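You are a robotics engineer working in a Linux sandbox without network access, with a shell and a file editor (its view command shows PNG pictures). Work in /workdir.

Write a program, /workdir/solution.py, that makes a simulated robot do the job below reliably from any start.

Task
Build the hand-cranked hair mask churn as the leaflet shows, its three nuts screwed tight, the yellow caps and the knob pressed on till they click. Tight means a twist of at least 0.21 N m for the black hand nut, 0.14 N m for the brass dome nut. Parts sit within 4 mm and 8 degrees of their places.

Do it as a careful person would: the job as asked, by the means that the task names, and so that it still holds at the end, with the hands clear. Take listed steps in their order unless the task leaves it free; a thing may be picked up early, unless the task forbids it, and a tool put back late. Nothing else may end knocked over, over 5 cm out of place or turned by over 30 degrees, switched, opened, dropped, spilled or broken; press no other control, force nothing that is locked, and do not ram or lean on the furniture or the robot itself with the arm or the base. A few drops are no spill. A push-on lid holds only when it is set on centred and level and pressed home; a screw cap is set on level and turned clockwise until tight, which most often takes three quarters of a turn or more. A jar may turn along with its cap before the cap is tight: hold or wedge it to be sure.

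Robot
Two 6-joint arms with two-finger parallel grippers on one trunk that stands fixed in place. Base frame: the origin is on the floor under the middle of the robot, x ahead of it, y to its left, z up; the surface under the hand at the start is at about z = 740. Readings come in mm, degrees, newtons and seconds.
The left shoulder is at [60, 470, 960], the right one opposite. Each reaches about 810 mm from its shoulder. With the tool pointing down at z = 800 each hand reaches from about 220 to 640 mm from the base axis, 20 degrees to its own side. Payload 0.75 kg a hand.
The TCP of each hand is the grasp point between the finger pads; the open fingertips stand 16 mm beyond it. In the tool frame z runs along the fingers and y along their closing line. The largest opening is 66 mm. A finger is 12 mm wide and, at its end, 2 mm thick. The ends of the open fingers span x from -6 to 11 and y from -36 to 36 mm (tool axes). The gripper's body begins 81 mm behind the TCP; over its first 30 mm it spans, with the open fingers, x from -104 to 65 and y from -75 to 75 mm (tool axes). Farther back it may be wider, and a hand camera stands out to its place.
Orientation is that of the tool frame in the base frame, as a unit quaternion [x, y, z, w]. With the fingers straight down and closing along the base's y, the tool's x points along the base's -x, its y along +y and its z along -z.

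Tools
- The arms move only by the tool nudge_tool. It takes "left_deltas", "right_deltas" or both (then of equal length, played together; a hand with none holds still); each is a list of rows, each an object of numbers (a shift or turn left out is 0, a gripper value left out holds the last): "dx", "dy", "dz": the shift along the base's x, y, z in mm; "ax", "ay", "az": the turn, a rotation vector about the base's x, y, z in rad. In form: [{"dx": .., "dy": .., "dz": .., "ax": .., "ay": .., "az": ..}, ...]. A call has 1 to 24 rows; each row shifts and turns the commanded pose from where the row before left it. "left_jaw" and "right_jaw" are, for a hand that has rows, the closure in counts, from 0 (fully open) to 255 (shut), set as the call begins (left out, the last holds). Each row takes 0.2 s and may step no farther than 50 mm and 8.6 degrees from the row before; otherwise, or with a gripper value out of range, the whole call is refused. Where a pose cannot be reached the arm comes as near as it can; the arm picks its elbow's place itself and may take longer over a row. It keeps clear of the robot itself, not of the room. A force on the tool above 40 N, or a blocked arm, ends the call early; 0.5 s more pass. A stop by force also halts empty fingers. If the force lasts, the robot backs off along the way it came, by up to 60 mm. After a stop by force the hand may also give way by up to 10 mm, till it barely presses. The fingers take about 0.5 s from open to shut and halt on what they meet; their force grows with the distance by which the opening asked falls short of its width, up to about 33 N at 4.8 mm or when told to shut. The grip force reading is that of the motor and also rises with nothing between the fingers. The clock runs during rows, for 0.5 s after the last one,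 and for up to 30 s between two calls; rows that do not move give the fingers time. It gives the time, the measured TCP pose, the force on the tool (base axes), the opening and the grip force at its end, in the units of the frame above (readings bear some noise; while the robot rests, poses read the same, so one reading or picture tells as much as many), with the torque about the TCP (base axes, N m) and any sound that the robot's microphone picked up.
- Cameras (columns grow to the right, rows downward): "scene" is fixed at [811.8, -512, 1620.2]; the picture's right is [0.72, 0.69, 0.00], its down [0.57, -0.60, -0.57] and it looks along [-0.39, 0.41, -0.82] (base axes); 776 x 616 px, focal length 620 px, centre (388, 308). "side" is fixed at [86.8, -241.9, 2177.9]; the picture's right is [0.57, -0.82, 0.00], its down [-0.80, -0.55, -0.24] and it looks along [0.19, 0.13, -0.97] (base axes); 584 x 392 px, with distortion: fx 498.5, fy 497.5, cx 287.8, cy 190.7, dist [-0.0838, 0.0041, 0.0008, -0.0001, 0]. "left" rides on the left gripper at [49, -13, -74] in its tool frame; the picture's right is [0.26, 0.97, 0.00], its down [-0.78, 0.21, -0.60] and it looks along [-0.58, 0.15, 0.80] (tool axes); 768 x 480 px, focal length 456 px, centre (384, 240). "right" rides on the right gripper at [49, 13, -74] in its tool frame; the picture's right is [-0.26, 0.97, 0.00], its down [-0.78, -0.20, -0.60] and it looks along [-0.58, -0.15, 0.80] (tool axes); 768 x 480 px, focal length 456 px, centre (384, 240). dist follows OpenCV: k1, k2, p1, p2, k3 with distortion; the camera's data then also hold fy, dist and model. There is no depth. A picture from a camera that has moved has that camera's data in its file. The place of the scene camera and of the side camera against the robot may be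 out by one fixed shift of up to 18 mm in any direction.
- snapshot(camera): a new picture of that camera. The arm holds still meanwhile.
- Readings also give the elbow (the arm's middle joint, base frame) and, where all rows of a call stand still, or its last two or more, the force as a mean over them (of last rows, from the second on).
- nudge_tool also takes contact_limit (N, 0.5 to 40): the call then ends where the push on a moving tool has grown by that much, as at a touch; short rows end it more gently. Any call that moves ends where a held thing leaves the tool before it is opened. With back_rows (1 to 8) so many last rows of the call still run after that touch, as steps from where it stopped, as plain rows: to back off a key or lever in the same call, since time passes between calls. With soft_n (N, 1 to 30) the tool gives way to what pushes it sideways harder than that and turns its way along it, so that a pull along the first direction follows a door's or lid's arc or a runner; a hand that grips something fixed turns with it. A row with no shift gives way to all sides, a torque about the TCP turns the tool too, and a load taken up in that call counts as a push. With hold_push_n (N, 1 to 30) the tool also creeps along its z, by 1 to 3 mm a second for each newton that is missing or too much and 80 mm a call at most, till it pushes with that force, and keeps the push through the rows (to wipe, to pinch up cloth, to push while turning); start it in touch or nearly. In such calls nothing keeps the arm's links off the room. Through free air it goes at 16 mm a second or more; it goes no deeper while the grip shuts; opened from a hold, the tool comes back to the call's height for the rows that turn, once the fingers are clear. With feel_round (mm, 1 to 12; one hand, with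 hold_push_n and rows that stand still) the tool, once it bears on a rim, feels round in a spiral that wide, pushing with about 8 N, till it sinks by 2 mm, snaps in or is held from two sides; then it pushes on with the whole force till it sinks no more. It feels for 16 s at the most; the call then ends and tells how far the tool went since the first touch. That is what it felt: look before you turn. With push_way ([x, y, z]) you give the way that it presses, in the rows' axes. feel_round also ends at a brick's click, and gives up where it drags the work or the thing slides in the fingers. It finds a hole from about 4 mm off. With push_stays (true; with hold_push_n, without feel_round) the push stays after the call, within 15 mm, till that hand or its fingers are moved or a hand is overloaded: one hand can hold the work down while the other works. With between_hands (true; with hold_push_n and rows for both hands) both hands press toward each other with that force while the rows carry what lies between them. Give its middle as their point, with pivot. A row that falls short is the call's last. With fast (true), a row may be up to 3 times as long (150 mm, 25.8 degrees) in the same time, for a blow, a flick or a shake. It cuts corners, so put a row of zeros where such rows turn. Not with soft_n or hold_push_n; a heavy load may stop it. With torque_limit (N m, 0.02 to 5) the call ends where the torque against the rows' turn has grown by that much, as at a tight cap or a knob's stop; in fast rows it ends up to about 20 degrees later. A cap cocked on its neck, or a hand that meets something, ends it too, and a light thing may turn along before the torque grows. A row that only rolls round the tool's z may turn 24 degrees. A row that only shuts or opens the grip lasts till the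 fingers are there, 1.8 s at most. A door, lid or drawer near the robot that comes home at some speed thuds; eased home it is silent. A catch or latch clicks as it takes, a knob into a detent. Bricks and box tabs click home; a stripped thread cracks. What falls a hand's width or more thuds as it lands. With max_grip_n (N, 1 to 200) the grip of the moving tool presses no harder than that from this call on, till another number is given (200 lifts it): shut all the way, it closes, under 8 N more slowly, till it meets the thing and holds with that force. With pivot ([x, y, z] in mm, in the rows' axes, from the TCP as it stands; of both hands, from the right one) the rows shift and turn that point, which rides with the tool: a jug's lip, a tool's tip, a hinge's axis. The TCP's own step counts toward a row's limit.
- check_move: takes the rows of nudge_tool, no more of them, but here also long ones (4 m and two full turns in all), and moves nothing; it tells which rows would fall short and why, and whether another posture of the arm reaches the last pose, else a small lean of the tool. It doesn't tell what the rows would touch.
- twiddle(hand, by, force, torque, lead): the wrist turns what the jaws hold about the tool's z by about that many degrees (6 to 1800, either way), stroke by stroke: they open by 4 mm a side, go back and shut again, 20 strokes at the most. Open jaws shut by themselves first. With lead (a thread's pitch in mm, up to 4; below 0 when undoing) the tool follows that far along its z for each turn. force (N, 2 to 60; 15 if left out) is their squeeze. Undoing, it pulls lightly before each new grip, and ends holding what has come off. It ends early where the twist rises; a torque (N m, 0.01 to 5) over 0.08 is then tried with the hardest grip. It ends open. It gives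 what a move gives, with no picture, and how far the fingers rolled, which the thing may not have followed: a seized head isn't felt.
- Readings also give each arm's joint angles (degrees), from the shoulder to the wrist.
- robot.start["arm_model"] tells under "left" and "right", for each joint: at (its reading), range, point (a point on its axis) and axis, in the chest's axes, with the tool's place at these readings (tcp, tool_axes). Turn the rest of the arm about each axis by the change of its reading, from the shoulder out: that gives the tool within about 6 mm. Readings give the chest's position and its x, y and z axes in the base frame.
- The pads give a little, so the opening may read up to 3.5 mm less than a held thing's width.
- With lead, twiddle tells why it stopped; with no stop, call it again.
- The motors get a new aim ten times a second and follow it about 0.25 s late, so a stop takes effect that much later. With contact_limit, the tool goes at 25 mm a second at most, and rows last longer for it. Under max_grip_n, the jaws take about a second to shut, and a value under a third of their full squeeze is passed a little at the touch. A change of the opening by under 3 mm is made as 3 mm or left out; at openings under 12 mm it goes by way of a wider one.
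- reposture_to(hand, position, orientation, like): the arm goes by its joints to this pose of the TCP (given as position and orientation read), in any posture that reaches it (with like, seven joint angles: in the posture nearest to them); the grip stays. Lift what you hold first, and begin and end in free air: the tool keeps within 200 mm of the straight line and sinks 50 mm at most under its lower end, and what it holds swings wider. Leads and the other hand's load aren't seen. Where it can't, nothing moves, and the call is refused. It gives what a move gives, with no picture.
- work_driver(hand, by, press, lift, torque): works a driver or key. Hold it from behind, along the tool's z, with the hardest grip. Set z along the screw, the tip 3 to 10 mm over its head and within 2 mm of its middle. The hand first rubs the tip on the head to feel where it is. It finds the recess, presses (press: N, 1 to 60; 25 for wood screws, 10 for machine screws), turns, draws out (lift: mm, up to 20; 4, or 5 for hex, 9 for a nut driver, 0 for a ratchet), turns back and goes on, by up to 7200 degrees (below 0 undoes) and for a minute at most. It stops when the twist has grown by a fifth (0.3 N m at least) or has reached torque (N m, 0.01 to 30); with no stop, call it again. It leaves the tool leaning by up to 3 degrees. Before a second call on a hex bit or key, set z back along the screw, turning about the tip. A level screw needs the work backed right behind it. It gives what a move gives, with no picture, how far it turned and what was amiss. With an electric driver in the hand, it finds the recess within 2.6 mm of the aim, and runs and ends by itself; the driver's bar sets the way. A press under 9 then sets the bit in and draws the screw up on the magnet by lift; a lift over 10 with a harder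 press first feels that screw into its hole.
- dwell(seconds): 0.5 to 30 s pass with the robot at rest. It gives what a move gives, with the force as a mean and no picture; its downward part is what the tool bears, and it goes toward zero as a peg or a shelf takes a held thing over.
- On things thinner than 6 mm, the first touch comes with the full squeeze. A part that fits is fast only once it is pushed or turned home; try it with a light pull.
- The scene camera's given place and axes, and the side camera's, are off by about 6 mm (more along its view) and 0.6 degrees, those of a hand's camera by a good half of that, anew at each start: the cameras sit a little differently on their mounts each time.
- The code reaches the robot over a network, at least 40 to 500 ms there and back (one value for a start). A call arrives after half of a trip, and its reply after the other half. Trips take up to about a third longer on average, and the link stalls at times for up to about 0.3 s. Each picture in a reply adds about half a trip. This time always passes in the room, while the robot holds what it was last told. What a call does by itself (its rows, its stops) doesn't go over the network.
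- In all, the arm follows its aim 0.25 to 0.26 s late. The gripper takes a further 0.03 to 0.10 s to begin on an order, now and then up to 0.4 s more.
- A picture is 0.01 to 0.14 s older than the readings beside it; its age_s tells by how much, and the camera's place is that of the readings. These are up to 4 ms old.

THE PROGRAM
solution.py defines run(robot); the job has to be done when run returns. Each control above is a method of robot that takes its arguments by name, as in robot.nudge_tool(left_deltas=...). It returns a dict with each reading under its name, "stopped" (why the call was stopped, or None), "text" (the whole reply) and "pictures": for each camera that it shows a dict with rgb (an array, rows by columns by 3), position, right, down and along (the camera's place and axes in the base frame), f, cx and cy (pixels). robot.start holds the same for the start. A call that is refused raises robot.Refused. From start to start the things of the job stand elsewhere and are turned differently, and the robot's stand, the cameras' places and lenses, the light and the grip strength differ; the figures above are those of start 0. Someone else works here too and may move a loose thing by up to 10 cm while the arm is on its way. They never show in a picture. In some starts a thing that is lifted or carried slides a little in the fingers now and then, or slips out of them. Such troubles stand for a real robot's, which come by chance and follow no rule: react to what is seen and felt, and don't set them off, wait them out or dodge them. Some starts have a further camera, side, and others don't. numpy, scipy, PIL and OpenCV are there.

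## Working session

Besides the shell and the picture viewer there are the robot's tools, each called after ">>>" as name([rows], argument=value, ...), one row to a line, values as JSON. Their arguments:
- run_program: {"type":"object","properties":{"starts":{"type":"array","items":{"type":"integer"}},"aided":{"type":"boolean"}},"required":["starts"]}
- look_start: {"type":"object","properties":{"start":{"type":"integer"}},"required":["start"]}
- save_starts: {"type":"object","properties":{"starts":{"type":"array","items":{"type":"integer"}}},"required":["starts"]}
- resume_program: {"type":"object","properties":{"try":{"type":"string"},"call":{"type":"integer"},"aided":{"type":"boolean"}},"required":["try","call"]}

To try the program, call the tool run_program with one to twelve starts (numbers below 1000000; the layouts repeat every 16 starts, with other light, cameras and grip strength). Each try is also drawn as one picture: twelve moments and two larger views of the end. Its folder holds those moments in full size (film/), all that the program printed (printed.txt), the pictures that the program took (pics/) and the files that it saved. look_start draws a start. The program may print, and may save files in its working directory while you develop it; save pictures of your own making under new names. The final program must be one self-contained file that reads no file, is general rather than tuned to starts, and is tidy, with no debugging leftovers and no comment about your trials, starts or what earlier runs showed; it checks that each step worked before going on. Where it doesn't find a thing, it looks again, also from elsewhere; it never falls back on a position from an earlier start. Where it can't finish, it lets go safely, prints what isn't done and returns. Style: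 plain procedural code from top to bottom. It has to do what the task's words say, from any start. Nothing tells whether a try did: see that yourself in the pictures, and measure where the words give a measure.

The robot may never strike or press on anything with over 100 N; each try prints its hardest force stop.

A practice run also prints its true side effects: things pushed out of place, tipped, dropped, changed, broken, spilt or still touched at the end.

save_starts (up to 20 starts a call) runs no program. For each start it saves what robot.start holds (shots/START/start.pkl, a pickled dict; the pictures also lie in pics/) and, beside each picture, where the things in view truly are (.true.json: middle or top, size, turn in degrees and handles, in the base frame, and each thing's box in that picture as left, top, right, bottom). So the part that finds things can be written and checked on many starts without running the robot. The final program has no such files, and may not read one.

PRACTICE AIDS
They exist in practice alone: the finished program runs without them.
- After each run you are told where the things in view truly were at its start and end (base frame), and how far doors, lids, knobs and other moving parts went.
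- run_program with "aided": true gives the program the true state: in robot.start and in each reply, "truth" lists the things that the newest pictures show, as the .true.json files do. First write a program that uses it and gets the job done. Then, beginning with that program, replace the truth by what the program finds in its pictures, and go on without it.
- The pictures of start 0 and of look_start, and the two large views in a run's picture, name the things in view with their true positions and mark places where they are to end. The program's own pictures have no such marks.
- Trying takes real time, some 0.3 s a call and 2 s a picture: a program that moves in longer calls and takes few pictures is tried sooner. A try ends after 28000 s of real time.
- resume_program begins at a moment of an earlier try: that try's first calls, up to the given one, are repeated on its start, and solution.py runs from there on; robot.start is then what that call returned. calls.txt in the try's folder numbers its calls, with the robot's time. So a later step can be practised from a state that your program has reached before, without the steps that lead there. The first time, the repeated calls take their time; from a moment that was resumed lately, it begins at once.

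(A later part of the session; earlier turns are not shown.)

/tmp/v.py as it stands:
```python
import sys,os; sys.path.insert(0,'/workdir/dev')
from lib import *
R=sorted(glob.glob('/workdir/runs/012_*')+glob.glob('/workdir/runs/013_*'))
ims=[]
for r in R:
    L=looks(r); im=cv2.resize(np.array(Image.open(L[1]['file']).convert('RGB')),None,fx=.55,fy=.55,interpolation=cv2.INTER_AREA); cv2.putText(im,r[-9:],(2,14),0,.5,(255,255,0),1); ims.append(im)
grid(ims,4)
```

```bash
cd /workdir; cat src/sa*.py; cat dev/hook.py dev/hook2.py dev/x20.py; cat dev/s.sh dev/r.sh dev/l.sh
```

```text
# ---------------------------------------------------------------- building

# The leaflet's steps: the kind of part, its seat on the base (x, y, z, yaw in degrees), the kind of part that it goes on,
# and how far above its seat it meets that.
STEPS = (('pot', (25, 0, 18, 0), 'base', 5), ('bar', (25, 0, 22, 0), 'pot', 66),
         ('paddle', (5, 0, 34, 0), 'bar', 28), ('paddle', (45, 0, 34, 0), 'bar', 28),
         ('sleeve', (-105, 0, 18, 0), 'base', 102), ('sleeve', (105, 0, 18, 0), 'base', 102),
         ('bridge', (0, 0, 100, 0), 'base', 20),
         ('nut', (-105, 0, 108, 0), 'base', 12), ('nut', (105, 0, 108, 0), 'base', 12),
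         ('collar', (-45, 0, 108, 0), 'bridge', 63), ('bush', (5, 0, 101.5, 0), 'paddle', 27.5), ('bush', (45, 0, 101.5, 0), 'paddle', 27.5),
         ('gear', (5, 0, 116, 90), 'paddle', 21), ('gear', (45, 0, 116, 0), 'paddle', 21),
         ('cap', (5, 0, 129, 0), 'paddle', 8), ('cap', (45, 0, 129, 0), 'paddle', 8),
         ('big gear', (-45, 0, 116, 0), 'bridge', 55), ('crank', (-45, 0, 150, 90), 'big gear', 21),
         ('dome nut', (-45, 0, 160, 0), 'bridge', 11), ('knob', (-45, 45, 160, 0), 'crank', 16))


# The steps in degrees by which parts with squares or teeth are turned till they drop in.
TURNS = {'gear': 6, 'big gear': 4, 'crank': 4}
# The twist to which nuts are tightened, their thread's pitch, and how far the wrist swings to either side.
TIGHT, PITCH, SWING = {'nut': .3, 'dome nut': .22}, 1.5, 150 * DEG


def nearest_built(name, seat):
    return min((key for key in built() if things[key]['name'] == name), key=lambda key: norm((things[key]['seat'] - seat)[:3, 3]))


def goal_on(host, seat):
    """Where a seat is, going by where the part is that carries it."""
    return things[host]['T'] @ inverse(things[host]['seat']) @ seat


def fetch(name, seat, rise):
    """Takes up a loose part of a kind; gives the hand, and the seat turned as the part is to come on it."""
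    goals = turned(things['base']['T'] @ seat, KINDS[name]['period'])
    tilts = np.zeros(1) if 'nut' in name else TILTS
    plans = {key: plan_fetch(key, goals, rise, tilts) for key, part in things.items() if part['name'] == name and key not in built()}
    key = min(plans, key=lambda key: plans[key][0])
    cost, legs = plans[key]
    if not np.isfinite(cost):
        raise Trouble(f'no hand can bring the {key} to its place')
    for leg in legs:
        _, hand, grasp, goal = leg
        pick(key, hand, grasp)
        if leg is not legs[-1]:
            set_down(hand, goal)
    return hand, inverse(things['base']['T']) @ goal


# How far the parts that others go on may have shifted and turned in their seats.
PLAY = {'pot': [.7, .7, .2, .002, .002, .01], 'bar': [1.5, 1.5, .3, .003, .003, .04], 'paddle': [1, 1, .3, .012, .012, .05],
        'bridge': [.4, .4, .2, .004, .002, .003], 'big gear': [.4, .4, .3, .01, .01, .07], 'crank': [.7, .7, .3, .01, .01, .06]}


def aim(hand, host, seat, entry):
    """Looks at the host and the held part, and lines that up just above where they meet; gives the goal."""
    arm, goal = arms[hand], goal_on(host, seat)
    travel(hand, vantage(hand, goal @ at(0, 0, entry + 20) @ inverse(arm['grip']), apply(goal, [0, 0, entry]), 15))
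    view = look(hand)
    check_grip(view)
    check_churn(view)
    if things[host]['name'] in PLAY:
        check_part([view], host, PLAY[things[host]['name']])
    goal = goal_on(host, seat)
    travel(hand, goal @ at(0, 0, entry + 24) @ inverse(arm['grip']))
    for again in range(3):
        hover(hand, goal, entry + 10)
        view = look(hand)
        check_grip(view)
        if not again:
            check_churn(view, again=True)
        goal = goal_on(host, seat)
        if aside(hand, goal) < .8 and height(hand, goal) > entry + 2:
            break
    return goal


def enter(hand, goal, level):
    """Lowers the held part to a level, and feels round for the way if it is held up; tells whether it got there."""
    if lower(hand, goal, level):
        return True
    check_grip(look(hand))
    if height(hand, goal) > max(level, 0) + 2.5:
        push(hand, 8, feel_round=4)
    return height(hand, goal) < max(level, 0) + 2.5 or lower(hand, goal, level)


def settle(hand, goal, seat, entry):
    """Lowers the held part into its seat; tells whether it got there."""
    arm = arms[hand]
    name, place = things[arm['held']]['name'], things['base']['T'] @ seat
    if entry > 12 and not enter(hand, goal, entry - 7):
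        return False
    if name == 'bush':
        lower(hand, goal, 12)
        goal = place
        go(hand, goal @ at(0, 0, 9) @ inverse(arm['grip']), touching=True)
    if name not in TURNS:
        return enter(hand, goal, -4)
    for count in (1, -1, 2, -2, 3, 0):
        if lower(hand, goal, -4):
            break
        nudge(hand, UP * 5)
        go(hand, goal @ at(0, 0, height(hand, goal), count * TURNS[name] * DEG) @ inverse(arm['grip']), touching=True)
    else:
        if not enter(hand, goal, -4):
            return False
    T = held_pose(hand)
    askew = wrap(heading(place) - heading(T))
    if abs(askew) > 3 * DEG:
        go(hand, T @ at(0, 0, 0, askew) @ inverse(arm['grip']), touching=True)
    return True


def press(hand, goal, entry):
    """Presses the held part on its pin; tells whether it clicked."""
    nudge(hand, UP * (entry - 5 - height(hand, goal)), pace=4, touching=True)
    for force in (10, 18, 25, 30):
        reply = push(hand, force, rows=8)
        if 'click' in reply['text']:
            return True
    return False


def screw(hand, key, goal, entry):
    """Starts the held nut on its thread and turns it, stroke by stroke, till it is tight; tells whether it got there."""
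    arm, name = arms[hand], things[key]['name']
    nudge(hand, UP * (entry - 4.5 - height(hand, goal)), pace=4, touching=True)
    roll(hand, -SWING)
    level, seat = entry, inverse(things['base']['T']) @ goal
    for _ in range(18):
        start = arm['q'][5]
        stopped = roll(hand, SWING, pace=23 if level > 2.5 else 8, torque_limit=TIGHT[name])['stopped']
        if arm['held']:
            things[key]['T'], arm['held'] = held_pose(hand), None
        else:
            things[key]['T'] = things[key]['T'] @ at(0, 0, PITCH * (start - arm['q'][5]) / 2 / np.pi, start - arm['q'][5])
        set_jaw(hand, HOLDS[name][0][4] + 9)
        roll(hand, -SWING)
        view = look(hand)
        check_churn(view, again=True)
        if not check_part([view], key, [1.5, 1.5, 1.5, .01, .01, .1], (0, -2.5, 2.5, -5)):
            return False
        level = (inverse(things['base']['T'] @ seat) @ things[key]['T'])[2, 3]
        if stopped and level < 2:
            return True
        go(hand, pose(rot_z(heading(arm['T'] @ pose(DOWN, np.zeros(3)))) @ DOWN, things[key]['T'][:3, 3] + 20.5 * UP), rest=1)
        set_jaw(hand, 0)
    return False


def verify(hand, key):
    """Looks whether a part that was let go sits where it should."""
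    part = things[key]
    travel(hand, vantage(hand, arms[hand]['T'], middle(part), min(part['size'], 40)), jaw=66)
    view = look(hand)
    check_churn(view)
    return check_part([view], key, [2, 2, 1.5, .015, .015, .06], (0, 3, 6))


def install(name, place, host_name, entry):
    seat = at(*place[:3], place[3] * DEG)
    host = nearest_built(host_name, seat)
    hand, seat = fetch(name, seat, entry + 25)
    key = arms[hand]['held']
    for _ in range(3):
        goal = aim(hand, host, seat, entry)
        if name in TIGHT:
            if not screw(hand, key, goal, entry):
                raise Trouble(f'the {key} is not tight')
            break
        if press(hand, goal, entry) if name in ('cap', 'knob') else settle(hand, goal, seat, entry):
            let_go(hand)
            break
        nudge(hand, UP * (entry + 15 - height(hand, goal)), pace=8)
    else:
        raise Trouble(f'the {key} does not go into its place')
    yaw = wrap(heading(things[key]['T']) - heading(things['base']['T'] @ seat))
    things[key].update(seat=seat, T=(things['base']['T'] @ seat if name == 'bush' else goal))
    things[key]['T'] = pose((things['base']['T'] @ seat @ at(0, 0, 0, yaw))[:3, :3], things[key]['T'][:3, 3])
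    verify(hand, key)
    return key
import pickle as _pickle, time as _time
from PIL import Image as _Image
np.set_printoptions(linewidth=220, suppress=True, precision=1)
LOG = []
TAG = ['']
CALLS = [0]
LAST = {}
TRUTH, TRUTH_AT = [], [0]
def log(*a):
    with open('log.txt', 'a') as f: print(CALLS[0], *a, file=f)
def say(*a):
    log(*a); print(CALLS[0], *a)
class Counted:
    def __init__(self, r): self.r, self.start, self.Refused = r, r.start, r.Refused
    def __getattr__(self, name):
        def call(**kw):
            rep = getattr(self.r, name)(**kw); CALLS[0] += 1
            if rep.get('truth'): TRUTH[:] = rep['truth'] if isinstance(rep['truth'], list) else rep['truth']['things']; TRUTH_AT[0] = CALLS[0]
            if name != 'snapshot':
                LAST.update(rep)
                hs = [h for h in SIDE if h + '_deltas' in kw or kw.get('hand') == h] or list(SIDE)
                opts = {k: (len(v) if k.endswith('deltas') else v) for k, v in kw.items()}
                extra = [l for l in rep['text'].split('\n') if not l.startswith(('left_', 'right_', 'chest', 'clock', 'left joints', 'right joints'))]
                log(' ', name, opts, f"t={rep['clock']:.0f}", *[f"{h[0]} p={np.array(rep[h + '_position'])} F={np.array(rep[h + '_contact_force'])} w={rep[h + '_width']} g={rep[h + '_grasp_force']}" for h in hs], rep['stopped'] or '', ' '.join(extra)[:600])
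            return rep
        return call
_make_view = make_view
def make_view(hand, picture):
    v = _make_view(hand, picture); a = arms[hand]; v['n'] = len(LOG); v['call'] = CALLS[0]
    LOG.append(dict(hand=hand, read=a['q'].copy(), width=a['width'], tag=TAG[0], errors=a['errors'].copy(), mount=a['mount'].copy(), slack=a['slack'].copy(), call=CALLS[0], state=state()))
    _pickle.dump(LOG, open('looks.pkl', 'wb'))
    return v
def state():
    return dict(things={k: {a: (b.copy() if a == 'T' else b) for a, b in p.items() if a == 'name' or a not in KINDS[p['name']]} for k, p in things.items()}, arms={h: dict(a) for h, a in arms.items()}, calls=CALLS[0])
def save(tag):
    _pickle.dump(state(), open(f"state_{tag.replace(' ', '_')}.pkl", 'wb')); say('saved', tag, f"t={LAST.get('clock', 0):.0f}")
def load(path):
    s = _pickle.load(open('/workdir/runs/' + path, 'rb')); things.update({k: dict(KINDS[p['name']], **p) for k, p in s['things'].items()}); arms.update(s['arms']); CALLS[0] = s['calls']
def begin(r):
    global robot
    robot = Counted(r)
def show(v, tag, keys=None):
    im = ((np.clip(v['image'], 0, 255) / 255.) ** .7 * 255).astype(np.uint8); ps = [p for p in things.values()]
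    for k, p in things.items():
        if k != 'mat' and (keys is None or k in keys):
            for u in outline(v, p, ps)['uv'][::2]: cv2.circle(im, tuple(np.round(u * 8).astype(int)), 5, (255, 0, 255), -1, cv2.LINE_AA, 3)
    cv2.putText(im, f"{v['call']} {tag}", (5, 20), 0, .6, (255, 255, 0), 2)
    _Image.fromarray(im).save(f"v{v['call']:04d}.jpg", quality=88)
def rel(A, B):
    """A against B: shift and turn in degrees"""
    return f"{A[:3, 3] - B[:3, 3]} {turn_vector(A[:3, :3] @ B[:3, :3].T) / DEG}"
TRUE_NAME = {'base': 'churn base', 'pot': 'enamel pot', 'bar': 'pivot bar', 'paddle': 'wire paddle', 'sleeve': 'black sleeve', 'bush': 'brass bush', 'gear': 'small gear', 'bridge': 'green bridge', 'collar': 'steel collar', 'big gear': 'big gear', 'crank': 'crank arm', 'cap': 'yellow shaft cap', 'nut': 'hand nut', 'dome nut': 'dome', 'knob': 'knob'}
TRUE_BASE = []
def truly(key):
    """true middle of a part in the true base's frame, beside my estimate in my base's frame"""
    b = [t for t in TRUTH if t['name'] == 'churn base']
    if b: TRUE_BASE[:] = b
    p = things[key]; mine = inverse(things['base']['T']) @ p['T']; m = apply(mine, p['middle'])
    text = f"mine {m} yaw {heading(mine) / DEG:.1f} tilt {lean(mine) / DEG:.1f}"
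    if not TRUE_BASE: return text
    b = TRUE_BASE[0]; B = inverse(at(b['centre'][0], b['centre'][1], 748, (b['yaw'] + 180) * DEG))
    ts = [t for t in TRUTH if TRUE_NAME.get(p['name'], p['name'].split()[-1]) in t['name']]
    if not ts: return text
    t = min(ts, key=lambda t: norm(apply(B, t['centre']) - m))
    return text + f" true {apply(B, t['centre'])} yaw {wrap(t['yaw'] - b['yaw'], 360):.1f} tilt {t.get('tilt')} z {np.array(t.get('foot_top_z', [0, 0])) - 748}"
def wrap_fn(name, after, before=lambda *a, **k: None):
    f = globals()[name]
    def g(*a, **k):
        s = before(*a, **k); r = f(*a, **k); after(s, r, *a, **k); return r
    globals()[name] = g
def tilt_of(G): return round(np.degrees(np.arctan2(-G[2, 0], -G[2, 2])))
def _a(T, ok, views, key, spread, *_): log('part', key, ok, round(things[key].get('share', 0), 2), rel(things[key]['T'], T), 'at', (inverse(things['base']['T']) @ things[key]['T'])[:3, 3], 'tool', (inverse(things[key]['T']) @ views[-1]['tool'])[:3, 3]); show(views[-1], 'part ' + key)
wrap_fn('check_part', _a, lambda views, key, spread, *_: things[key]['T'])
def _a(G, s, view): log('grip', np.round(s, 2), rel(arms[view['hand']]['grip'], G)); show(view, 'grip')
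wrap_fn('check_grip', _a, lambda view: arms[view['hand']]['grip'])
def _a(T, s, view, again=False): log('churn', np.round(s, 2), rel(things['base']['T'], T), 'z', round(things['base']['T'][2, 3] - MAT, 1)); show(view, 'churn')
wrap_fn('check_churn', _a, lambda view, again=False: things['base']['T'])
def _a(_, r, key, *a): log('plan', key, round(r[0], 1), [(l[1], round(l[0], 1), 'tilt', tilt_of(l[2]), l[3][:3, 3]) for l in r[1] if len(l) > 1])
wrap_fn('plan_fetch', _a)
def off(hand, goal): return (inverse(goal) @ held_pose(hand))[:3, 3]
def _a(_, r, hand, goal, level): log('lower', round(level, 1), r, off(hand, goal), arms[hand]['force'])
wrap_fn('lower', _a)
def _a(_, r, hand, goal, level):
    log('hover', round(level, 1), off(hand, goal))
wrap_fn('hover', _a)
def _a(_, r, hand, key): say('verify', key, r, round(things[key].get('share', 0), 2), truly(key))
wrap_fn('verify', _a)
def _a(_, goal, hand, host, seat, entry): key = arms[hand]['held']; log('aimed', key, off(hand, goal), truly(key), '| host', truly(host) if host != 'base' else '')
wrap_fn('aim', _a)
def _a(q, r, hand, to, **k): log('roll', round((arms[hand]['q'][5] - q[5]) / DEG), (arms[hand]['q'] - q)[:5] / DEG, 'M', r[hand + '_moment'], 'tilt', round(180 - lean(arms[hand]['T']) / DEG, 1))
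wrap_fn('roll', _a, lambda hand, to, **k: arms[hand]['q'])
def _a(_, r, hand, force, **k): log('push', force, np.round(held_pose(hand)[2, 3] - MAT, 1) if arms[hand]['held'] else arms[hand]['T'][2, 3] - MAT)
wrap_fn('push', _a)
def reach_for(points):
    site = base_site(points); now = stretch(things['base']['T'], points)
    say('site', site[:3, 3], round(now), round(stretch(site, points)))
    if now > 575 and stretch(site, points) < now - 4: slide_base(site); say('base', things['base']['T'][:3, 3], round(stretch(things['base']['T'], points)))
def run(r):
    begin(r); start_arms(); TAG[0]='survey'; survey(); TAG[0]=''
    say({k:round(p.get('score',0),2) for k,p in things.items()}); things['base']['seat']=np.eye(4); save('survey')
    try:
        for i,s in enumerate(STEPS):
            if i in (0, 7): reach_for(STUD_TOPS+[AXLE_TOP])
            if i == 18: reach_for([AXLE_TOP])
            install(*s); save(str(i))
    except Trouble as e: say('TROUBLE', e)
# short log: no plain moves
sh /workdir/dev/l.sh $1 ${2:-0} ${3:-99999} 2000 | sed -E 's/np.float64//g; s/array//g; s/stopped in row ([0-9]+) \([a-z]+ hand\): /STOP\1 /g; s/; the commanded pose[^S]*//g; s/the force on the tool changed by as much as was asked/contact/g' | grep -v -E '^[0-9]+ \{(left|right): [0-9]+(, (left|right)_jaw: [0-9]+)?\} .* g=[0-9.]+ $' | cut -c1-${4:-200}
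# usage: r.sh RUN/state first last [xfile]
echo "FROM='$1.pkl'; FIRST=$2; LAST_STEP=$3" > /tmp/from.py; cd /workdir; python3 build.py dev/hook.py dev/hook2.py /tmp/from.py dev/${4:-x21}.py
sed -E 's/nudge_tool //; s/_deltas//g; s/\x27//g; s/ +/ /g' /workdir/runs/$1*/log.txt | awk -v a=${2:-0} -v b=${3:-99999} '$1>=a && $1<=b' | cut -c1-${4:-230}
```

View /workdir/start0/pics/000_scene.png

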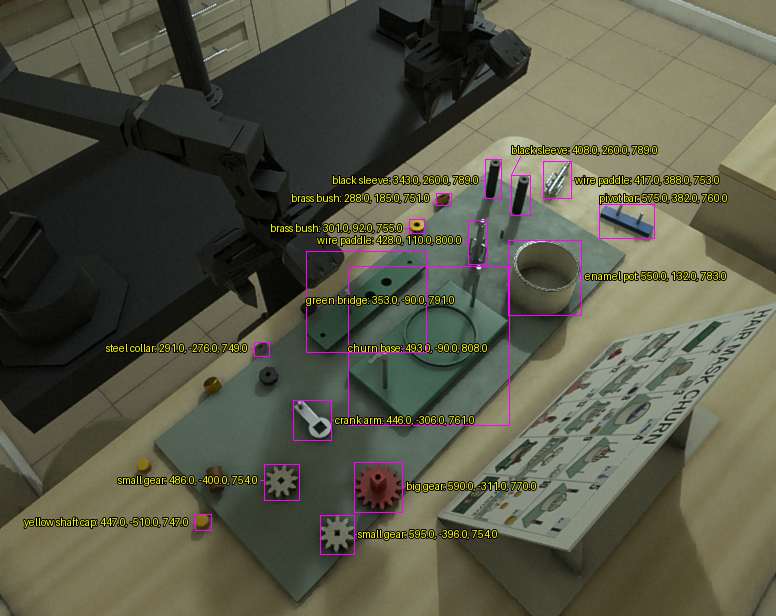

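```bash
cd /workdir; cat dev/lib.py; cat dev/v.py; ls runs/026_start2 | head -30; ls runs/026_start2/pics | wc -l; cat dev/x24.py; cat dev/x21.py
```

```text
import sys,pickle,json,glob; sys.path.insert(0,'/workdir/dev')
import churn as C
from churn import *
from PIL import Image
np.set_printoptions(linewidth=200,suppress=True,precision=2)
def reset():
    for h in SIDE: arms[h]=dict(mount=MOUNT[h],slack=np.zeros(6),held=None,width=66); set_errors(h,np.zeros(12))
reset()
def looks(run):
    """records of a run made with hook.py, each with its picture"""
    d=glob.glob(f'/workdir/runs/{run}*')[0] if not run.startswith('/') else run
    L=pickle.load(open(d+'/looks.pkl','rb')); fs=sorted((f for f in glob.glob(d+'/pics/*.png') if f.endswith(('left.png','right.png')) and not f.split('/')[-1].startswith('000_')),key=lambda f:int(f.split('/')[-1].split('_')[0]))
    for l,f in zip(L,fs[len(fs)-len(L):]): l['file']=f
    return L
def old(run):
    out=[]
    for s in pickle.load(open(f'/workdir/runs/{run}/shots.pkl','rb')):
        h=s['cam']; p=s['pic']; u,_,vt=np.linalg.svd(np.transpose([p['right'],p['down'],p['along']]))
        out.append(dict(hand=h,read=solve_chain(h,pose(u@vt,p['position'])@inverse(MOUNT[h])),width=s['r'][h+'_width'],tag=s['tag'],rgb=p['rgb']))
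    return out
def view_of(l,logged=False):
    h=l['hand']; a=arms[h]
    if logged: set_errors(h,l['errors']); a['mount']=l['mount']
    a['width']=l['width']; a['q']=l['read']; a['T']=tool_at(h,a['q'])
    rgb=l['rgb'] if 'rgb' in l else np.array(Image.open(l['file']).convert('RGB'))
    v=make_view(h,dict(rgb=rgb,f=455.9,cx=384,cy=240)); v['rgb']=rgb; v['tag']=l['tag']; return v
def draw(v,items,gain=.7,scale=1,crop=None,dot=True):
    im=((v['rgb']/255.)**gain*255).astype(np.uint8); im=cv2.resize(im,None,fx=scale,fy=scale,interpolation=cv2.INTER_CUBIC); pts=[]
    for part in items:
        uv=outline(v,part,items)['uv']; pts.append(uv)
        for u in uv: cv2.circle(im,tuple(np.round(((u+.5)*scale-.5)*8).astype(int)),4,(255,0,255),-1,cv2.LINE_AA,3)
    if crop:
        uv=pts[0] if len(pts[0]) else np.array([[384,240.]]); c=((uv.min(0)+uv.max(0))/2*scale).astype(int); im=np.pad(im,((crop,crop),(crop,crop),(0,0)))[c[1]+crop//2:c[1]+crop//2+crop,c[0]+crop//2:c[0]+crop//2+crop]
    return np.ascontiguousarray(im)
def grid(ims,cols,out='/tmp/a.png'):
    ims=list(ims); ims+=[ims[0]*0]*(-len(ims)%cols); Image.fromarray(np.vstack([np.hstack(ims[i:i+cols]) for i in range(0,len(ims),cols)])).save(out)
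def truth(start): return json.load(open(f'/workdir/shots/{start%16}/pics/000_scene.true.json'))['things']
def dims_step(build,par,obs,free,reach=1.5,prior=.7,eps=.1,par0=None,spread=(3,3,3,.05,.05,.05)):
    """one Gauss-Newton step on dimensions; obs: list of [view, T, others]; each view's pose is free"""
    keys=list(free); sh=kind('x','',build(par)); alt=[kind('x','',build({**par,k:par[k]+eps})) for k in keys]; H=np.eye(len(keys))/prior**2; g=np.zeros(len(keys)); qs=[]
    if par0: g-=np.array([par[k]-par0[k] for k in keys])/prior**2
    for o in obs:
        v,T=o[0],o[1]; others=o[2] if len(o)>2 else ()
        m,q,n,_=fit([v],[dict(sh,T=T)],T[:3,3],spread,others,reaches=(reach,reach)); o[1]=T=m@T; qs.append(q)
        L=outline(v,dict(sh,T=T),others)
        if len(L['uv'])<20: continue
        d,s=seek(v,L,reach); A=sensitivity(v,L,T[:3,3]); B=[]
        for a in alt:
            M=outline(v,dict(a,T=T),others); D=norm(L['points'][:,None]-M['points'][None])+5*(L['solid'][:,None]!=M['solid'][None])+2*(1-L['n']@M['n'].T); j=D.argmin(1); ok=D[np.arange(len(j)),j]<1.2
            b=((M['uv'][j]-L['uv'])*unit(L['n']+M['n'][j])).sum(1)/eps; B.append(np.where(ok,b,0))
        B=np.array(B).T; w=s*(1+L['contour'])/(1+(d/(.5*reach))**2)**2/(2*reach**2)
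        Haa=A.T@(A*w[:,None])+np.diag(np.array(spread,float)**-2); Hab=A.T@(B*w[:,None]); K=np.linalg.solve(Haa,Hab)
        H+=B.T@(B*w[:,None])-Hab.T@K; g+=B.T@(w*d)-K.T@(A.T@(w*d))
    x=np.linalg.solve(H,g); sd=np.sqrt(np.diag(np.linalg.inv(H)))
    for k,a in zip(keys,x): par[k]=round(float(par[k]+np.clip(a,-.6,.6)),3)
    return np.array(qs),dict(zip(keys,sd.round(2)))

import os
NAME={'churn base':'base','enamel pot':'pot','pivot bar':'bar','wire paddle':'paddle','black sleeve':'sleeve','brass bush':'bush','small gear':'gear','green bridge':'bridge','steel collar':'collar','big gear':'big gear','crank arm':'crank','yellow shaft cap':'cap'}
def surveys(): return sorted(glob.glob('/workdir/runs/012_*')+glob.glob('/workdir/runs/013_*'),key=lambda r:int(r.split('start')[1])%16)
def start_of(r): return int(r.split('start')[1])
def true_parts(start,flat=True):
    out=[]
    for t in truth(start):
        k=KINDS[NAME[t['name']]]
        if t['tilt']>0.5 and flat: continue
        R=rot_z((t['yaw']+180*(k['name'] in('base','bridge')))*DEG); c=np.array(t['centre']); p=c-R@k['middle']; p[2]=t['foot_top_z'][0]; out.append(dict(k,T=pose(R,p),tilt=t['tilt'],centre=c))
    s=[t for t in truth(start) if t['name']=='black sleeve'][0]['centre']
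    return [dict(KINDS['mat'],T=at(s[0]+48,s[1]-350,748,np.pi/2),tilt=0)]+out
def load_survey(r,tags=('survey',)):
    reset(); L=[l for l in looks(r) if l['tag'] in tags]; V=[view_of(l) for l in L]
    for h in SIDE: measure_mount(h,[v for v in V if v['hand']==h and v['tag']=='survey'])
    return [view_of(l) for l in L]
def load_found(r,skip=()):
    V=load_survey(r); things.clear()
    for h,c in pickle.load(open(r+'/cal.pkl','rb')).items(): arms[h].update(c); set_errors(h,c['errors'])
    for v in V: aim_view(v)
    for k,(n,T) in pickle.load(open(r+'/found.pkl','rb')).items():
        if n not in skip: things[k]=dict(KINDS[n],T=T)
    return V
def restore(l):
    """the program's state just before a logged look was used; gives the view"""
    s=l['state']; things.clear(); things.update({k:dict(KINDS[p['name']],**p) for k,p in s['things'].items()})
    for h in SIDE: arms[h]=dict(s['arms'][h])
    rgb=np.array(Image.open(l['file']).convert('RGB')); v=make_view(l['hand'],dict(rgb=rgb,f=455.9,cx=384,cy=240)); v['rgb']=rgb; v['call']=l['call']
    a=arms[l['hand']]
    if a['held']: things[a['held']]['T']=a['T']@a['grip']
    return v
def view_at(run,call): return restore([l for l in looks(run) if l['call']==call][0])
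# usage: v.py run [call numbers or a-b] : sheet of overlays
import sys,glob; from PIL import Image; import numpy as np
d=glob.glob(f'/workdir/runs/{sys.argv[1]}*')[0]; fs=sorted(glob.glob(d+'/v*.jpg')); num=lambda f:int(f[-8:-4]); out=[]
for a in sys.argv[2:]:
    lo,hi=(map(int,a.split('-')) if '-' in a else (int(a),int(a))); out+=[f for f in fs if lo<=num(f)<=hi]
out=out or fs; cols=1 if len(out)==1 else 2 if len(out)<=4 else 3; w=768 if cols<3 else 600
ims=[np.array(Image.open(f).resize((w,w*5//8),Image.LANCZOS)) for f in out[:12]]; ims+=[ims[0]*0]*(-len(ims)%cols)
Image.fromarray(np.vstack([np.hstack(ims[i:i+cols]) for i in range(0,len(ims),cols)])).save('/tmp/a.png')
calls.txt
film
film.png
log.txt
looks.pkl
pics
printed.txt
solution.py
state_0.pkl
state_1.pkl
state_2.pkl
state_3.pkl
state_4.pkl
state_5.pkl
state_6.pkl
state_survey.pkl
v0049.jpg
v0057.jpg
v0070.jpg
v0073.jpg
v0076.jpg
v0083.jpg
v0088.jpg
v0094.jpg
v0097.jpg
v0106.jpg
v0112.jpg
v0117.jpg
v0119.jpg
v0126.jpg
176
CMD = {}; DATA = []
def to(Q, n=1):
    rows = {}
    for h in SIDE:
        T = chain(h, Q[h])[0]; d = np.r_[T[:3, 3] - CMD[h][:3, 3], turn_vector(T[:3, :3] @ CMD[h][:3, :3].T)]; CMD[h] = T; rows[h] = [row(d / n)] * n
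    return rows
def play(*parts):
    send({h: sum((p[h] for p in parts), []) for h in SIDE})
    return {h: (arms[h]['q'] - solve_chain(h, CMD[h])) / DEG for h in SIDE}
def run(r):
    begin(r); start_arms(); rng = np.random.default_rng(0)
    for h in SIDE: park(h)
    P = dict(right=pose(rot_z(40 * DEG) @ DOWN, [440, -150, 915]), left=pose(rot_z(-40 * DEG) @ rot_y(-25 * DEG) @ DOWN, [470, 130, 915]))
    follow({h: [joints_for(h, P[h])] for h in SIDE}, rest=1)
    for h in SIDE: CMD[h] = aim_for(h, arms[h]['q'] + arms[h]['slack'])
    Q0 = {h: solve_chain(h, CMD[h]) for h in SIDE}
    sign = {h: np.sign(solve_chain(h, shifted(CMD[h], -10 * UP)) - Q0[h] + 1e-6) for h in SIDE}
    for rep in range(6):
        for scale, dwell, n in ((1, 0, 2), (1, 2, 2), (2, 0, 2), (2, 1, 4), (2, 1, 8), (3, 1, 6)):
            Q = {h: Q0[h] + rng.normal(0, .2, 6) * DEG for h in SIDE}
            back = {h: Q[h] - sign[h] * (scale * RUN_UP + 2 * friction(h, Q[h])) for h in SIDE}
            e = play(to(back, 2), *[to(back)] * dwell, to(Q, n))
            e2 = play(to(Q, 2)) if rep % 2 else None
            e3 = play(to({h: solve_chain(h, shifted(CMD[h], -16 * UP)) for h in SIDE}, 4)) if rep in (2, 4) else None
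            if rep in (2, 4): play(to(Q, 2))
            DATA.append(dict(v=(scale, dwell, n), e=e, e2=e2, e3=e3, sign=sign))
    _pickle.dump(DATA, open('rep.pkl', 'wb'))
def run(r):
    begin(r); load(FROM); note(r.start)
    try:
        for i,s in enumerate(STEPS):
            if FIRST<=i<=LAST_STEP: install(*s); save(str(i))
    except Trouble as e: say('TROUBLE',e)
```

```bash
cd /workdir; grep -n "saved" runs/026_start2/log.txt; sh dev/l.sh 026_start2 270 2000 210 | head -150
```

```text
28:46 saved survey t=109
87:94 saved 0 t=226
132:126 saved 1 t=284
167:149 saved 2 t=326
203:174 saved 3 t=377
257:215 saved 4 t=461
290:238 saved 5 t=511
380:304 saved 6 t=656
270 grip 0.22 [-0.8 -0. -0.2] [ 0.5 -1.4 -1. ]
271 {left: 2, hold_push_n: 8, push_way: [0, 0, -1], feel_round: 4} t=581 l p=[464.1 -9.6 871.8] F=[-1. 3.8 4.3] w=49.8 g=33.5 stopped in row 2 (left hand): it sank and bears again, or is held from two sides; th
271 push 8 108.0
272 {left: 3, contact_limit: 12} t=583 l p=[463.8 -9.3 871.8] F=[-2.5 1.3 3.2] w=49.8 g=33.2 stopped in row 3 (left hand): the force on the tool changed by as much as was asked; the commanded pose now lies on t
272 lower -4 False [-0.6 -1.7 7.9] [-2.5 1.3 3.2]
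273 {left: 4} t=585 l p=[460. -9.6 888.3] F=[ 5.4 -7.9 -8.1] w=49.8 g=33.3 
274 {left: 4} t=587 l p=[458.6 -8.5 938.2] F=[ 0.3 -0.9 -6.8] w=49.8 g=33.2 
275 {left: 10} t=590 l p=[408.6 -1. 897.5] F=[ 1.4 -0.2 0. ] w=49.8 g=33.1 
276 grip 0.66 [-2.9 0.4 -3.8] [-1. 10. -0.5]
276 churn 0.68 [0. 0. 0.] [-0. -0. 0.] z 0.0
277 {left: 2} t=593 l p=[408.4 -0.7 918.7] F=[ 0.7 -0.3 -7.6] w=49.8 g=32.8 
278 {left: 10} t=596 l p=[463.2 -6.5 903.9] F=[ 0.7 -1. 0.3] w=49.8 g=33.1 
279 {left: 4} t=597 l p=[459.9 -10.7 892.3] F=[ 0.3 -0.8 3.4] w=49.8 g=33.6 
280 {left: 4} t=599 l p=[463.5 -2.8 876.9] F=[ 1.4 -0.2 0. ] w=49.8 g=32.9 
281 {left: 5} t=600 l p=[463. -6.2 886.9] F=[ 1.9 -2.6 0. ] w=49.8 g=33.2 
282 {left: 4} t=602 l p=[461.3 -6.8 883.4] F=[-0.6 0.3 -0.6] w=49.8 g=33.1 
282 hover 30 [ 0.1 1.1 28.1]
283 grip 0.86 [-0. -0. 0.1] [-0. -0. -0.]
283 churn 0.27 [0. 0. 0.] [0. 0. 0.] z 0.0
284 {left: 4} t=605 l p=[462.4 -9. 888. ] F=[ 0.9 -0.3 0.4] w=49.8 g=32.5 
285 {left: 4} t=606 l p=[463.8 -5.4 884.7] F=[-0.8 -0.2 0.6] w=49.8 g=33.2 
286 {left: 4} t=608 l p=[459.9 -10.8 892.3] F=[ 0.4 -0.6 5.6] w=49.8 g=32.8 
287 {left: 4} t=610 l p=[460.8 -9.1 892. ] F=[-0.8 -0.1 6.5] w=49.8 g=33.0 
287 hover 30 [-2.2 1.8 36.7]
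288 grip 0.89 [-0. 0. 0.] [0. 0. 0.]
289 {left: 4} t=612 l p=[465.8 -1.8 874.7] F=[ 2.3 -0.9 3.4] w=49.8 g=33.4 
290 {left: 5} t=614 l p=[462.7 -6.6 882. ] F=[ 0.5 -0.2 0. ] w=49.8 g=33.3 
291 {left: 4} t=615 l p=[460.9 -8.8 892. ] F=[-0.6 0. 4.4] w=49.8 g=33.1 
292 {left: 4} t=617 l p=[462.8 -3.6 877.8] F=[-1.1 0.4 -0.8] w=49.8 g=33.1 
292 hover 30 [ 3.4 -0.6 22.2]
293 grip 0.8 [ 0. -0. -0.] [ 0.1 -0. 0.1]
293 aimed bridge [ 3.4 -0.5 22.3] mine [ 3.1 -0.9 157.8] yaw 0.3 tilt 0.8 true [ 3. -1. 158.] yaw 1.0 tilt 1 z [121. 195.] | host 
294 {left: 2, contact_limit: 12} t=619 l p=[463.1 -4. 874.8] F=[-4.9 4.8 4.3] w=49.8 g=33.3 
294 lower 13 False [ 2.8 -1.1 19.8] [-4.9 4.8 4.3]
295 grip 0.75 [ 0. -0. -0.] [ 0. -0. 0.]
296 {left: 2, hold_push_n: 8, push_way: [0, 0, -1], feel_round: 4} t=631 l p=[462. -5.1 868.8] F=[-2.4 2.4 1.8] w=49.8 g=33.1 stopped in row 2 (left hand): it sank and bears again, or is held from two sides; th
296 push 8 113.7
297 {left: 4, contact_limit: 12} t=633 l p=[462.1 -5.6 868.9] F=[-4.6 4.6 3.3] w=49.8 g=33.9 stopped in row 4 (left hand): the force on the tool changed by as much as was asked; the commanded pose now lies on t
297 lower -4 False [ 1. -0.1 14.1] [-4.6 4.6 3.3]
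298 grip 0.75 [-0.6 -0.1 -0.2] [-0.1 -0.2 1.2]
299 {left: 2, hold_push_n: 8, push_way: [0, 0, -1], feel_round: 4} t=651 l p=[461.9 -6.1 854.6] F=[-3.5 2.3 3.2] w=49.3 g=31.9 stopped in row 2 (left hand): it sank and bears again, or is held from two sides; t
299 push 8 100.5
300 {left: 1} t=652 l p=[461.9 -6.1 854.7] F=[-2.5 1.5 0.1] w=49.3 g=32.3 
301 {left: 1, left_jaw: 27} t=653 l p=[461.9 -6.1 854.7] F=[-0.6 0.4 0.5] w=59.4 g=0.0 
302 {left: 3} t=655 l p=[462. -6. 901.3] F=[ 0.8 -0.6 -4.2] w=59.4 g=0.1 
303 {left: 5, left_jaw: 0} t=656 l p=[461.6 27.8 895.2] F=[ 7.5 -5.1 -2.1] w=66.1 g=0.1 
304 churn 0.46 [ 0.5 -0.1 -0.8] [-0.1 0.1 1.1] z -0.8
304 part bridge True 0.85 [-1. 2.2 0.2] [ 0.1 -0.2 1.4] at [ 2.2 0.9 100.2] tool [52. 0.3 46.9]
304 verify bridge True 0.85 mine [ 2.2 1. 135.7] yaw -1.3 tilt 0.2 true [ 0. 0. 135.] yaw 0.0 tilt 0 z [100. 171.]
304 saved 6 t=656
304 site [452.9 -22.2 747.2] 596 590
305 {left: 3} t=660 l p=[462.1 27.2 945.7] F=[ 0. 0.7 -3.8] w=66.1 g=0.0 
306 {left: 24, left_jaw: 0} t=665 l p=[441.4 86.5 904.6] F=[ 0.9 -0.5 1.9] w=66.1 g=0.1 
307 churn 0.57 [-0.5 -0.1 0.6] [ 0.2 -0.2 -0.3] z -0.2
308 {left: 4, left_jaw: 178} t=668 l p=[459.7 72.9 897.4] F=[-6.3 7.6 -1.7] w=20.4 g=0.0 
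309 {left: 4} t=669 l p=[460.7 72.8 886.8] F=[ 0.1 -0.6 2.1] w=20.4 g=0.1 
310 {left: 2} t=670 l p=[460.1 73.8 876.4] F=[ 0.9 -1.3 2.8] w=20.4 g=0.0 
311 {right: 21, right_jaw: 0} t=676 r p=[ 446.2 -136.2 908.6] F=[-5.1 -3.5 -0.1] w=66.1 g=0.0 
312 churn 0.54 [-0.4 -1.5 -0.1] [-0.2 0.3 0.3] z -0.3
313 {right: 3, right_jaw: 178} t=678 r p=[ 467.4 -127.2 897.7] F=[-5.4 -4.2 -1.2] w=20.4 g=0.0 
314 {right: 4} t=679 r p=[ 464.2 -126. 882.2] F=[-2.2 -2.8 0.7] w=20.4 g=0.1 
315 {right: 2} t=681 r p=[ 464.9 -125.6 875.2] F=[-1.1 -0.5 1.7] w=20.4 g=0.1 
316 {left: 1, right: 1, left_jaw: 255, right_jaw: 255} t=682 l p=[460.3 75.2 874.4] F=[ 1.1 -1.5 6.4] w=7.3 g=33.1 r p=[ 463.6 -123.6 875.1] F=[0.9 1.5 9. ] w=7.0 g=33.0 
317 {left: 6, right: 6} t=684 l p=[456.6 74.5 875.5] F=[ 11.4 -11.9 -6.3] w=7.3 g=33.2 r p=[ 458.2 -124. 876.1] F=[10.8 10.1 -6. ] w=7.3 g=33.1 
318 {left: 3, right: 3} t=685 l p=[455.4 75. 875.4] F=[ 9.3 -10.8 -9.3] w=7.3 g=33.2 r p=[ 455.8 -123.6 875.7] F=[10.4 9. -8.1] w=7.3 g=33.2 
319 {left: 3, right: 3} t=687 l p=[454.2 75.8 875. ] F=[ 7.8 -8.9 -8.7] w=7.3 g=32.2 r p=[ 452.9 -123.2 875.9] F=[ -1.7 -1.1 -11.7] w=7.3 g=33.2 
320 {left: 2, right: 2} t=688 l p=[454.2 76. 874.9] F=[ 9.6 -8.5 0.6] w=7.3 g=32.7 r p=[ 453.6 -122.4 875.9] F=[ 1.7 1.5 -9.4] w=7.3 g=32.9 
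321 {left: 1, left_jaw: 155} t=689 l p=[453.5 76.4 874.9] F=[ 2.6 -3. -1.5] w=26.3 g=0.0 
322 {right: 1, right_jaw: 155} t=690 r p=[ 454.5 -122.3 875.9] F=[ 3.1 1.9 -1.3] w=26.3 g=0.1 
323 {left: 2} t=692 l p=[453.7 76.2 902.1] F=[ 0.8 -0.1 -3.2] w=26.3 g=0.0 
324 {left: 4, left_jaw: 0} t=693 l p=[435.4 86.3 903.9] F=[ 6.5 -7.8 0.3] w=66.1 g=0.0 
325 churn 0.58 [ 0.6 1. -0.2] [ 0.2 -0.3 -0.5] z -0.5
326 {right: 2} t=695 r p=[ 454.1 -123.3 901.1] F=[ 1.3 1.2 -3.2] w=26.3 g=0.2 
327 {right: 3, right_jaw: 0} t=697 r p=[ 437.6 -135.5 912.7] F=[ 5.7 4.7 -1.3] w=66.1 g=0.1 
328 churn 0.56 [ 0.5 -0.9 0.6] [-0.1 0.3 0.6] z 0.1
328 base [450.8 -22.9 748.1] 589
328 plan nut 6.9 [(right, np.float64(2.3), tilt, 20, array([328., 24., 748.])), (right, np.float64(1.5), tilt, 0, array([ 452.1, -128.1, 855.8]))]
328 plan nut 2 5.7 [(right, np.float64(1.7), tilt, -25, array([ 274., -226., 740.])), (right, np.float64(1.0), tilt, 0, array([ 452.1, -128.1, 855.8]))]
329 {left: 23} t=705 l p=[ 296.8 396.5 1041.6] F=[ 4.2 -1.8 1.2] w=66.1 g=0.1 
330 {right: 21, right_jaw: 0} t=710 r p=[ 275.1 -232.9 815. ] F=[ 2.9 4.4 -2. ] w=66.1 g=0.2 
331 part nut 2 True 0.49 [-0.6 0.6 0.4] [ 0.2 -0.1 -0.4] at [-200.3 164.1 -1.5] tool [ 23.5 -14.2 66.1]
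332 {right: 5, right_jaw: 100} t=713 r p=[ 285.1 -217.9 786.7] F=[1.1 0.9 2.6] w=40.0 g=0.0 
333 {right: 4} t=714 r p=[ 284.6 -215.4 773.8] F=[-2.9 -2.3 2.8] w=40.0 g=0.0 
334 {right: 2} t=716 r p=[ 285.1 -215. 764.7] F=[-2. -2.4 2. ] w=40.0 g=0.1 
335 {right: 1, right_jaw: 255} t=717 r p=[ 285.8 -214.4 764.1] F=[-1.3 -1.4 1.4] w=28.6 g=33.3 
336 {right: 6} t=719 r p=[ 287.1 -214.7 805. ] F=[ 0.7 -0.2 -3.3] w=28.6 g=33.4 
337 {right: 17} t=723 r p=[ 282.7 -226.6 779.4] F=[-2.5 -3.7 1.5] w=28.6 g=33.6 
338 grip 0.68 [ 1.8 0.3 -2.9] [-0.2 -0.4 0.2]
339 {right: 4} t=725 r p=[ 284.4 -224.4 762.3] F=[-3. -3.4 1.6] w=28.6 g=32.7 
339 hover 9 [-0.5 0.4 10.1]
340 {right: 3, contact_limit: 12} t=727 r p=[ 284.8 -223.9 755.8] F=[-1. -0.8 1.3] w=28.6 g=33.1 stopped in row 3 (right hand): the force on the tool changed by as much as was asked; the commanded pose now lies
340 lower -3 False [0.1 0.9 3.7] [-1. -0.8 1.3]
341 {right: 1} t=728 r p=[ 285.2 -224. 755.8] F=[-2. -1.9 0.2] w=28.6 g=32.8 
342 {right: 1, right_jaw: 100} t=729 r p=[ 285.4 -224.1 756.1] F=[-0.9 -1.7 0.9] w=40.6 g=0.1 
343 {right: 3} t=731 r p=[ 286.7 -222.7 805.3] F=[ 0.4 0.3 -3.2] w=40.6 g=0.2 
344 {right: 13, right_jaw: 0} t=734 r p=[ 291.3 -242.4 789.1] F=[ 3.4 2.8 -2.5] w=66.1 g=0.2 
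345 part nut 2 True 0.43 [-0. 0.7 0. ] [ 0.1 0.1 -0.2] at [-199.7 178.5 -8. ] tool [ 13. -19.5 49.5]
346 {right: 5, right_jaw: 100} t=737 r p=[ 277.5 -223.5 779.8] F=[0.6 0.7 2.1] w=40.0 g=0.2 
347 {right: 4} t=738 r p=[ 279. -222.1 767. ] F=[1.1 1.3 2.1] w=40.0 g=0.0 
348 {right: 2} t=739 r p=[ 278.2 -222.8 758.8] F=[-1.6 -1.3 9.2] w=39.8 g=0.0 
349 {right: 1, right_jaw: 255} t=741 r p=[ 278.7 -222.9 758.3] F=[-1.2 0.6 9.3] w=28.6 g=33.2 
350 {right: 6} t=743 r p=[ 280.1 -222.6 798.5] F=[-0.3 -0.3 -4.6] w=28.6 g=32.9 
351 {right: 24} t=748 r p=[ 445.6 -104.9 919.2] F=[0.7 1.3 1.5] w=28.6 g=33.6 
352 {right: 2} t=750 r p=[ 445.2 -105.3 906.6] F=[0.9 0.3 1.1] w=28.6 g=32.5 
353 grip 0.67 [ 1.4 0.3 -3.4] [-0.1 -0.8 0.2]
353 churn 0.61 [-0.3 0.2 1. ] [-0. -0. 0.1] z 1.1
354 {right: 3} t=752 r p=[ 459. -127.8 907.7] F=[ 8.1 6.5 -0.7] w=28.6 g=33.1 
355 {right: 4} t=754 r p=[ 457.4 -124.1 892.6] F=[ 0.5 -0.1 1.7] w=28.6 g=33.0 
356 {right: 4} t=755 r p=[ 457. -125.1 895.8] F=[1.1 0.4 1.1] w=28.6 g=32.7 
357 {right: 4} t=757 r p=[ 457.9 -128.6 892.1] F=[-0.2 -0.1 1.2] w=28.6 g=33.0 
358 {right: 4} t=759 r p=[ 458.2 -124.9 894.7] F=[0.5 1.9 1.2] w=28.6 g=32.6 
358 hover 22 [ 0.4 1.1 22.5]
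359 grip 0.77 [ 0.5 0. -0.7] [0.1 0.2 0.3]
359 churn 0.6 [-0.3 -0.4 0. ] [0. 0. 0.] z 1.1
360 {right: 4} t=761 r p=[ 457.5 -124.4 893.6] F=[0.4 0.9 2.6] w=28.6 g=32.9 
361 {right: 4} t=763 r p=[ 458.9 -128.3 891.2] F=[-1.4 -1.9 1.3] w=28.6 g=33.0 
362 {right: 4} t=764 r p=[ 457. -126.8 893.5] F=[-2.9 -2.6 0.1] w=28.6 g=33.2 
363 {right: 4} t=766 r p=[ 459.4 -125.1 895.2] F=[-0.2 0.4 2.1] w=28.6 g=32.3 
363 hover 22 [ 1.5 1. 23.6]
364 grip 0.76 [ 0.1 0. -0.1] [0. 0.1 0.2]
365 {right: 4} t=768 r p=[ 457.6 -126. 893.6] F=[1.5 0.6 2. ] w=28.6 g=32.9 
366 {right: 4} t=770 r p=[ 457.1 -127.1 893. ] F=[ 0.9 -0.1 1.4] w=28.6 g=33.3 
367 {right: 4} t=772 r p=[ 459. -127. 894.8] F=[-0.1 0.6 2.8] w=28.6 g=33.4 
368 {right: 4} t=773 r p=[ 456.1 -124.9 891.4] F=[0.8 0. 2.4] w=28.6 g=32.9 
368 hover 22 [-2. 1.6 20.1]
369 grip 0.75 [ 0.1 -0. -0. ] [0.1 0.2 0.1]
369 aimed nut 2 [-2. 1.5 20.2] mine [-103.5 2. 135.7] yaw -90.1 tilt 0.3 | host 
370 {right: 4} t=776 r p=[ 458.1 -124.4 886.2] F=[ 0.4 0.7 14.5] w=28.6 g=33.0 
371 {right: 7} t=778 r p=[ 455.5 -118.5 886.2] F=[-1.8 1.8 12.1] w=28.6 g=33.1 
371 roll -144 [ 0.6 0.2 -0.3 0.1 -0.2] M [-0.07, 0.09, -0.07] tilt 0.2
372 {right: 14, torque_limit: 0.3} t=781 r p=[ 462.2 -131. 886.3] F=[-5.6 -7.8 11.6] w=28.6 g=33.1 
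372 roll 298 [-1.3 -0.3 0.5 -0.6 0.3] M [0.1, 0.09, 0.0] tilt 0.8
373 {right: 1, right_jaw: 112} t=783 r p=[ 460. -128.5 877.8] F=[-0.9 -0.6 0.9] w=36.7 g=0.3 
374 {right: 13} t=786 r p=[ 453.6 -121.6 876.3] F=[-4.3 -2.4 0.5] w=37.0 g=1.4 
374 roll -298 [ 1. 0.1 0.1 0.2 -0.1] M [0.07, -0.11, 0.02] tilt 1.1
375 churn 0.57 [ 0.8 0.4 -0.5] [-0. -0. -0.1] z 0.6
375 part nut 2 True 0.37 [-0. -0.3 -0.5] [-0. -0.1 1.5] at [-107.4 -6.5 123. ] tool [ 4.9 -11.4 5.7]
376 {right: 2} t=788 r p=[ 465.6 -130.7 895.4] F=[ 1. 0.3 -2.9] w=36.7 g=0.0 
377 {right: 1, right_jaw: 255} t=790 r p=[ 466.6 -130. 897.7] F=[ 0.1 1.4 -2.1] w=0.0 g=25.9 
378 {right: 14, torque_limit: 0.3} t=793 r p=[ 466.5 -129.7 897.4] F=[ 3.1 1.9 -1.9] w=0.0 g=25.8 
378 roll 300 [ 0. -0.1 0.2 0. -0.2] M [0.02, -0.04, 0.0] tilt 0.4
379 {right: 1, right_jaw: 112} t=795 r p=[ 465.8 -129.3 897.7] F=[ 1.2 1.1 -2.6] w=37.0 g=0.1 
380 {right: 14} t=798 r p=[ 466.3 -129.7 898.5] F=[ 2. 1.8 -1.7] w=37.0 g=0.0 
380 roll -299 [-0. -0.1 0. -0.1 -0.1] M [0.05, 0.01, 0.01] tilt 0.5
381 churn 0.58 [ 0.3 0.3 -0.3] [-0. 0. -0.2] z 0.3
381 part nut 2 True 0.44 [-5.3 3. -4.8] [ 0. -0.1 1.4] at [-104.7 -1.3 117.2] tool [ 3.6 8.7 33.4]
382 {right: 2} t=800 r p=[ 458.4 -125.3 885. ] F=[1.7 1.7 1.9] w=37.0 g=0.0 
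383 {right: 1, right_jaw: 255} t=802 r p=[ 458.5 -125. 884.6] F=[2.4 2. 3.9] w=27.4 g=33.0 
384 {right: 13, torque_limit: 0.3} t=806 r p=[ 455.8 -119.8 887.5] F=[ 0.6 0.6 -2. ] w=27.7 g=32.8 
384 roll 298 [ 0.8 -0.4 0.3 -0.5 -0.7] M [0.1, -0.23, 0.0] tilt 1.4
```

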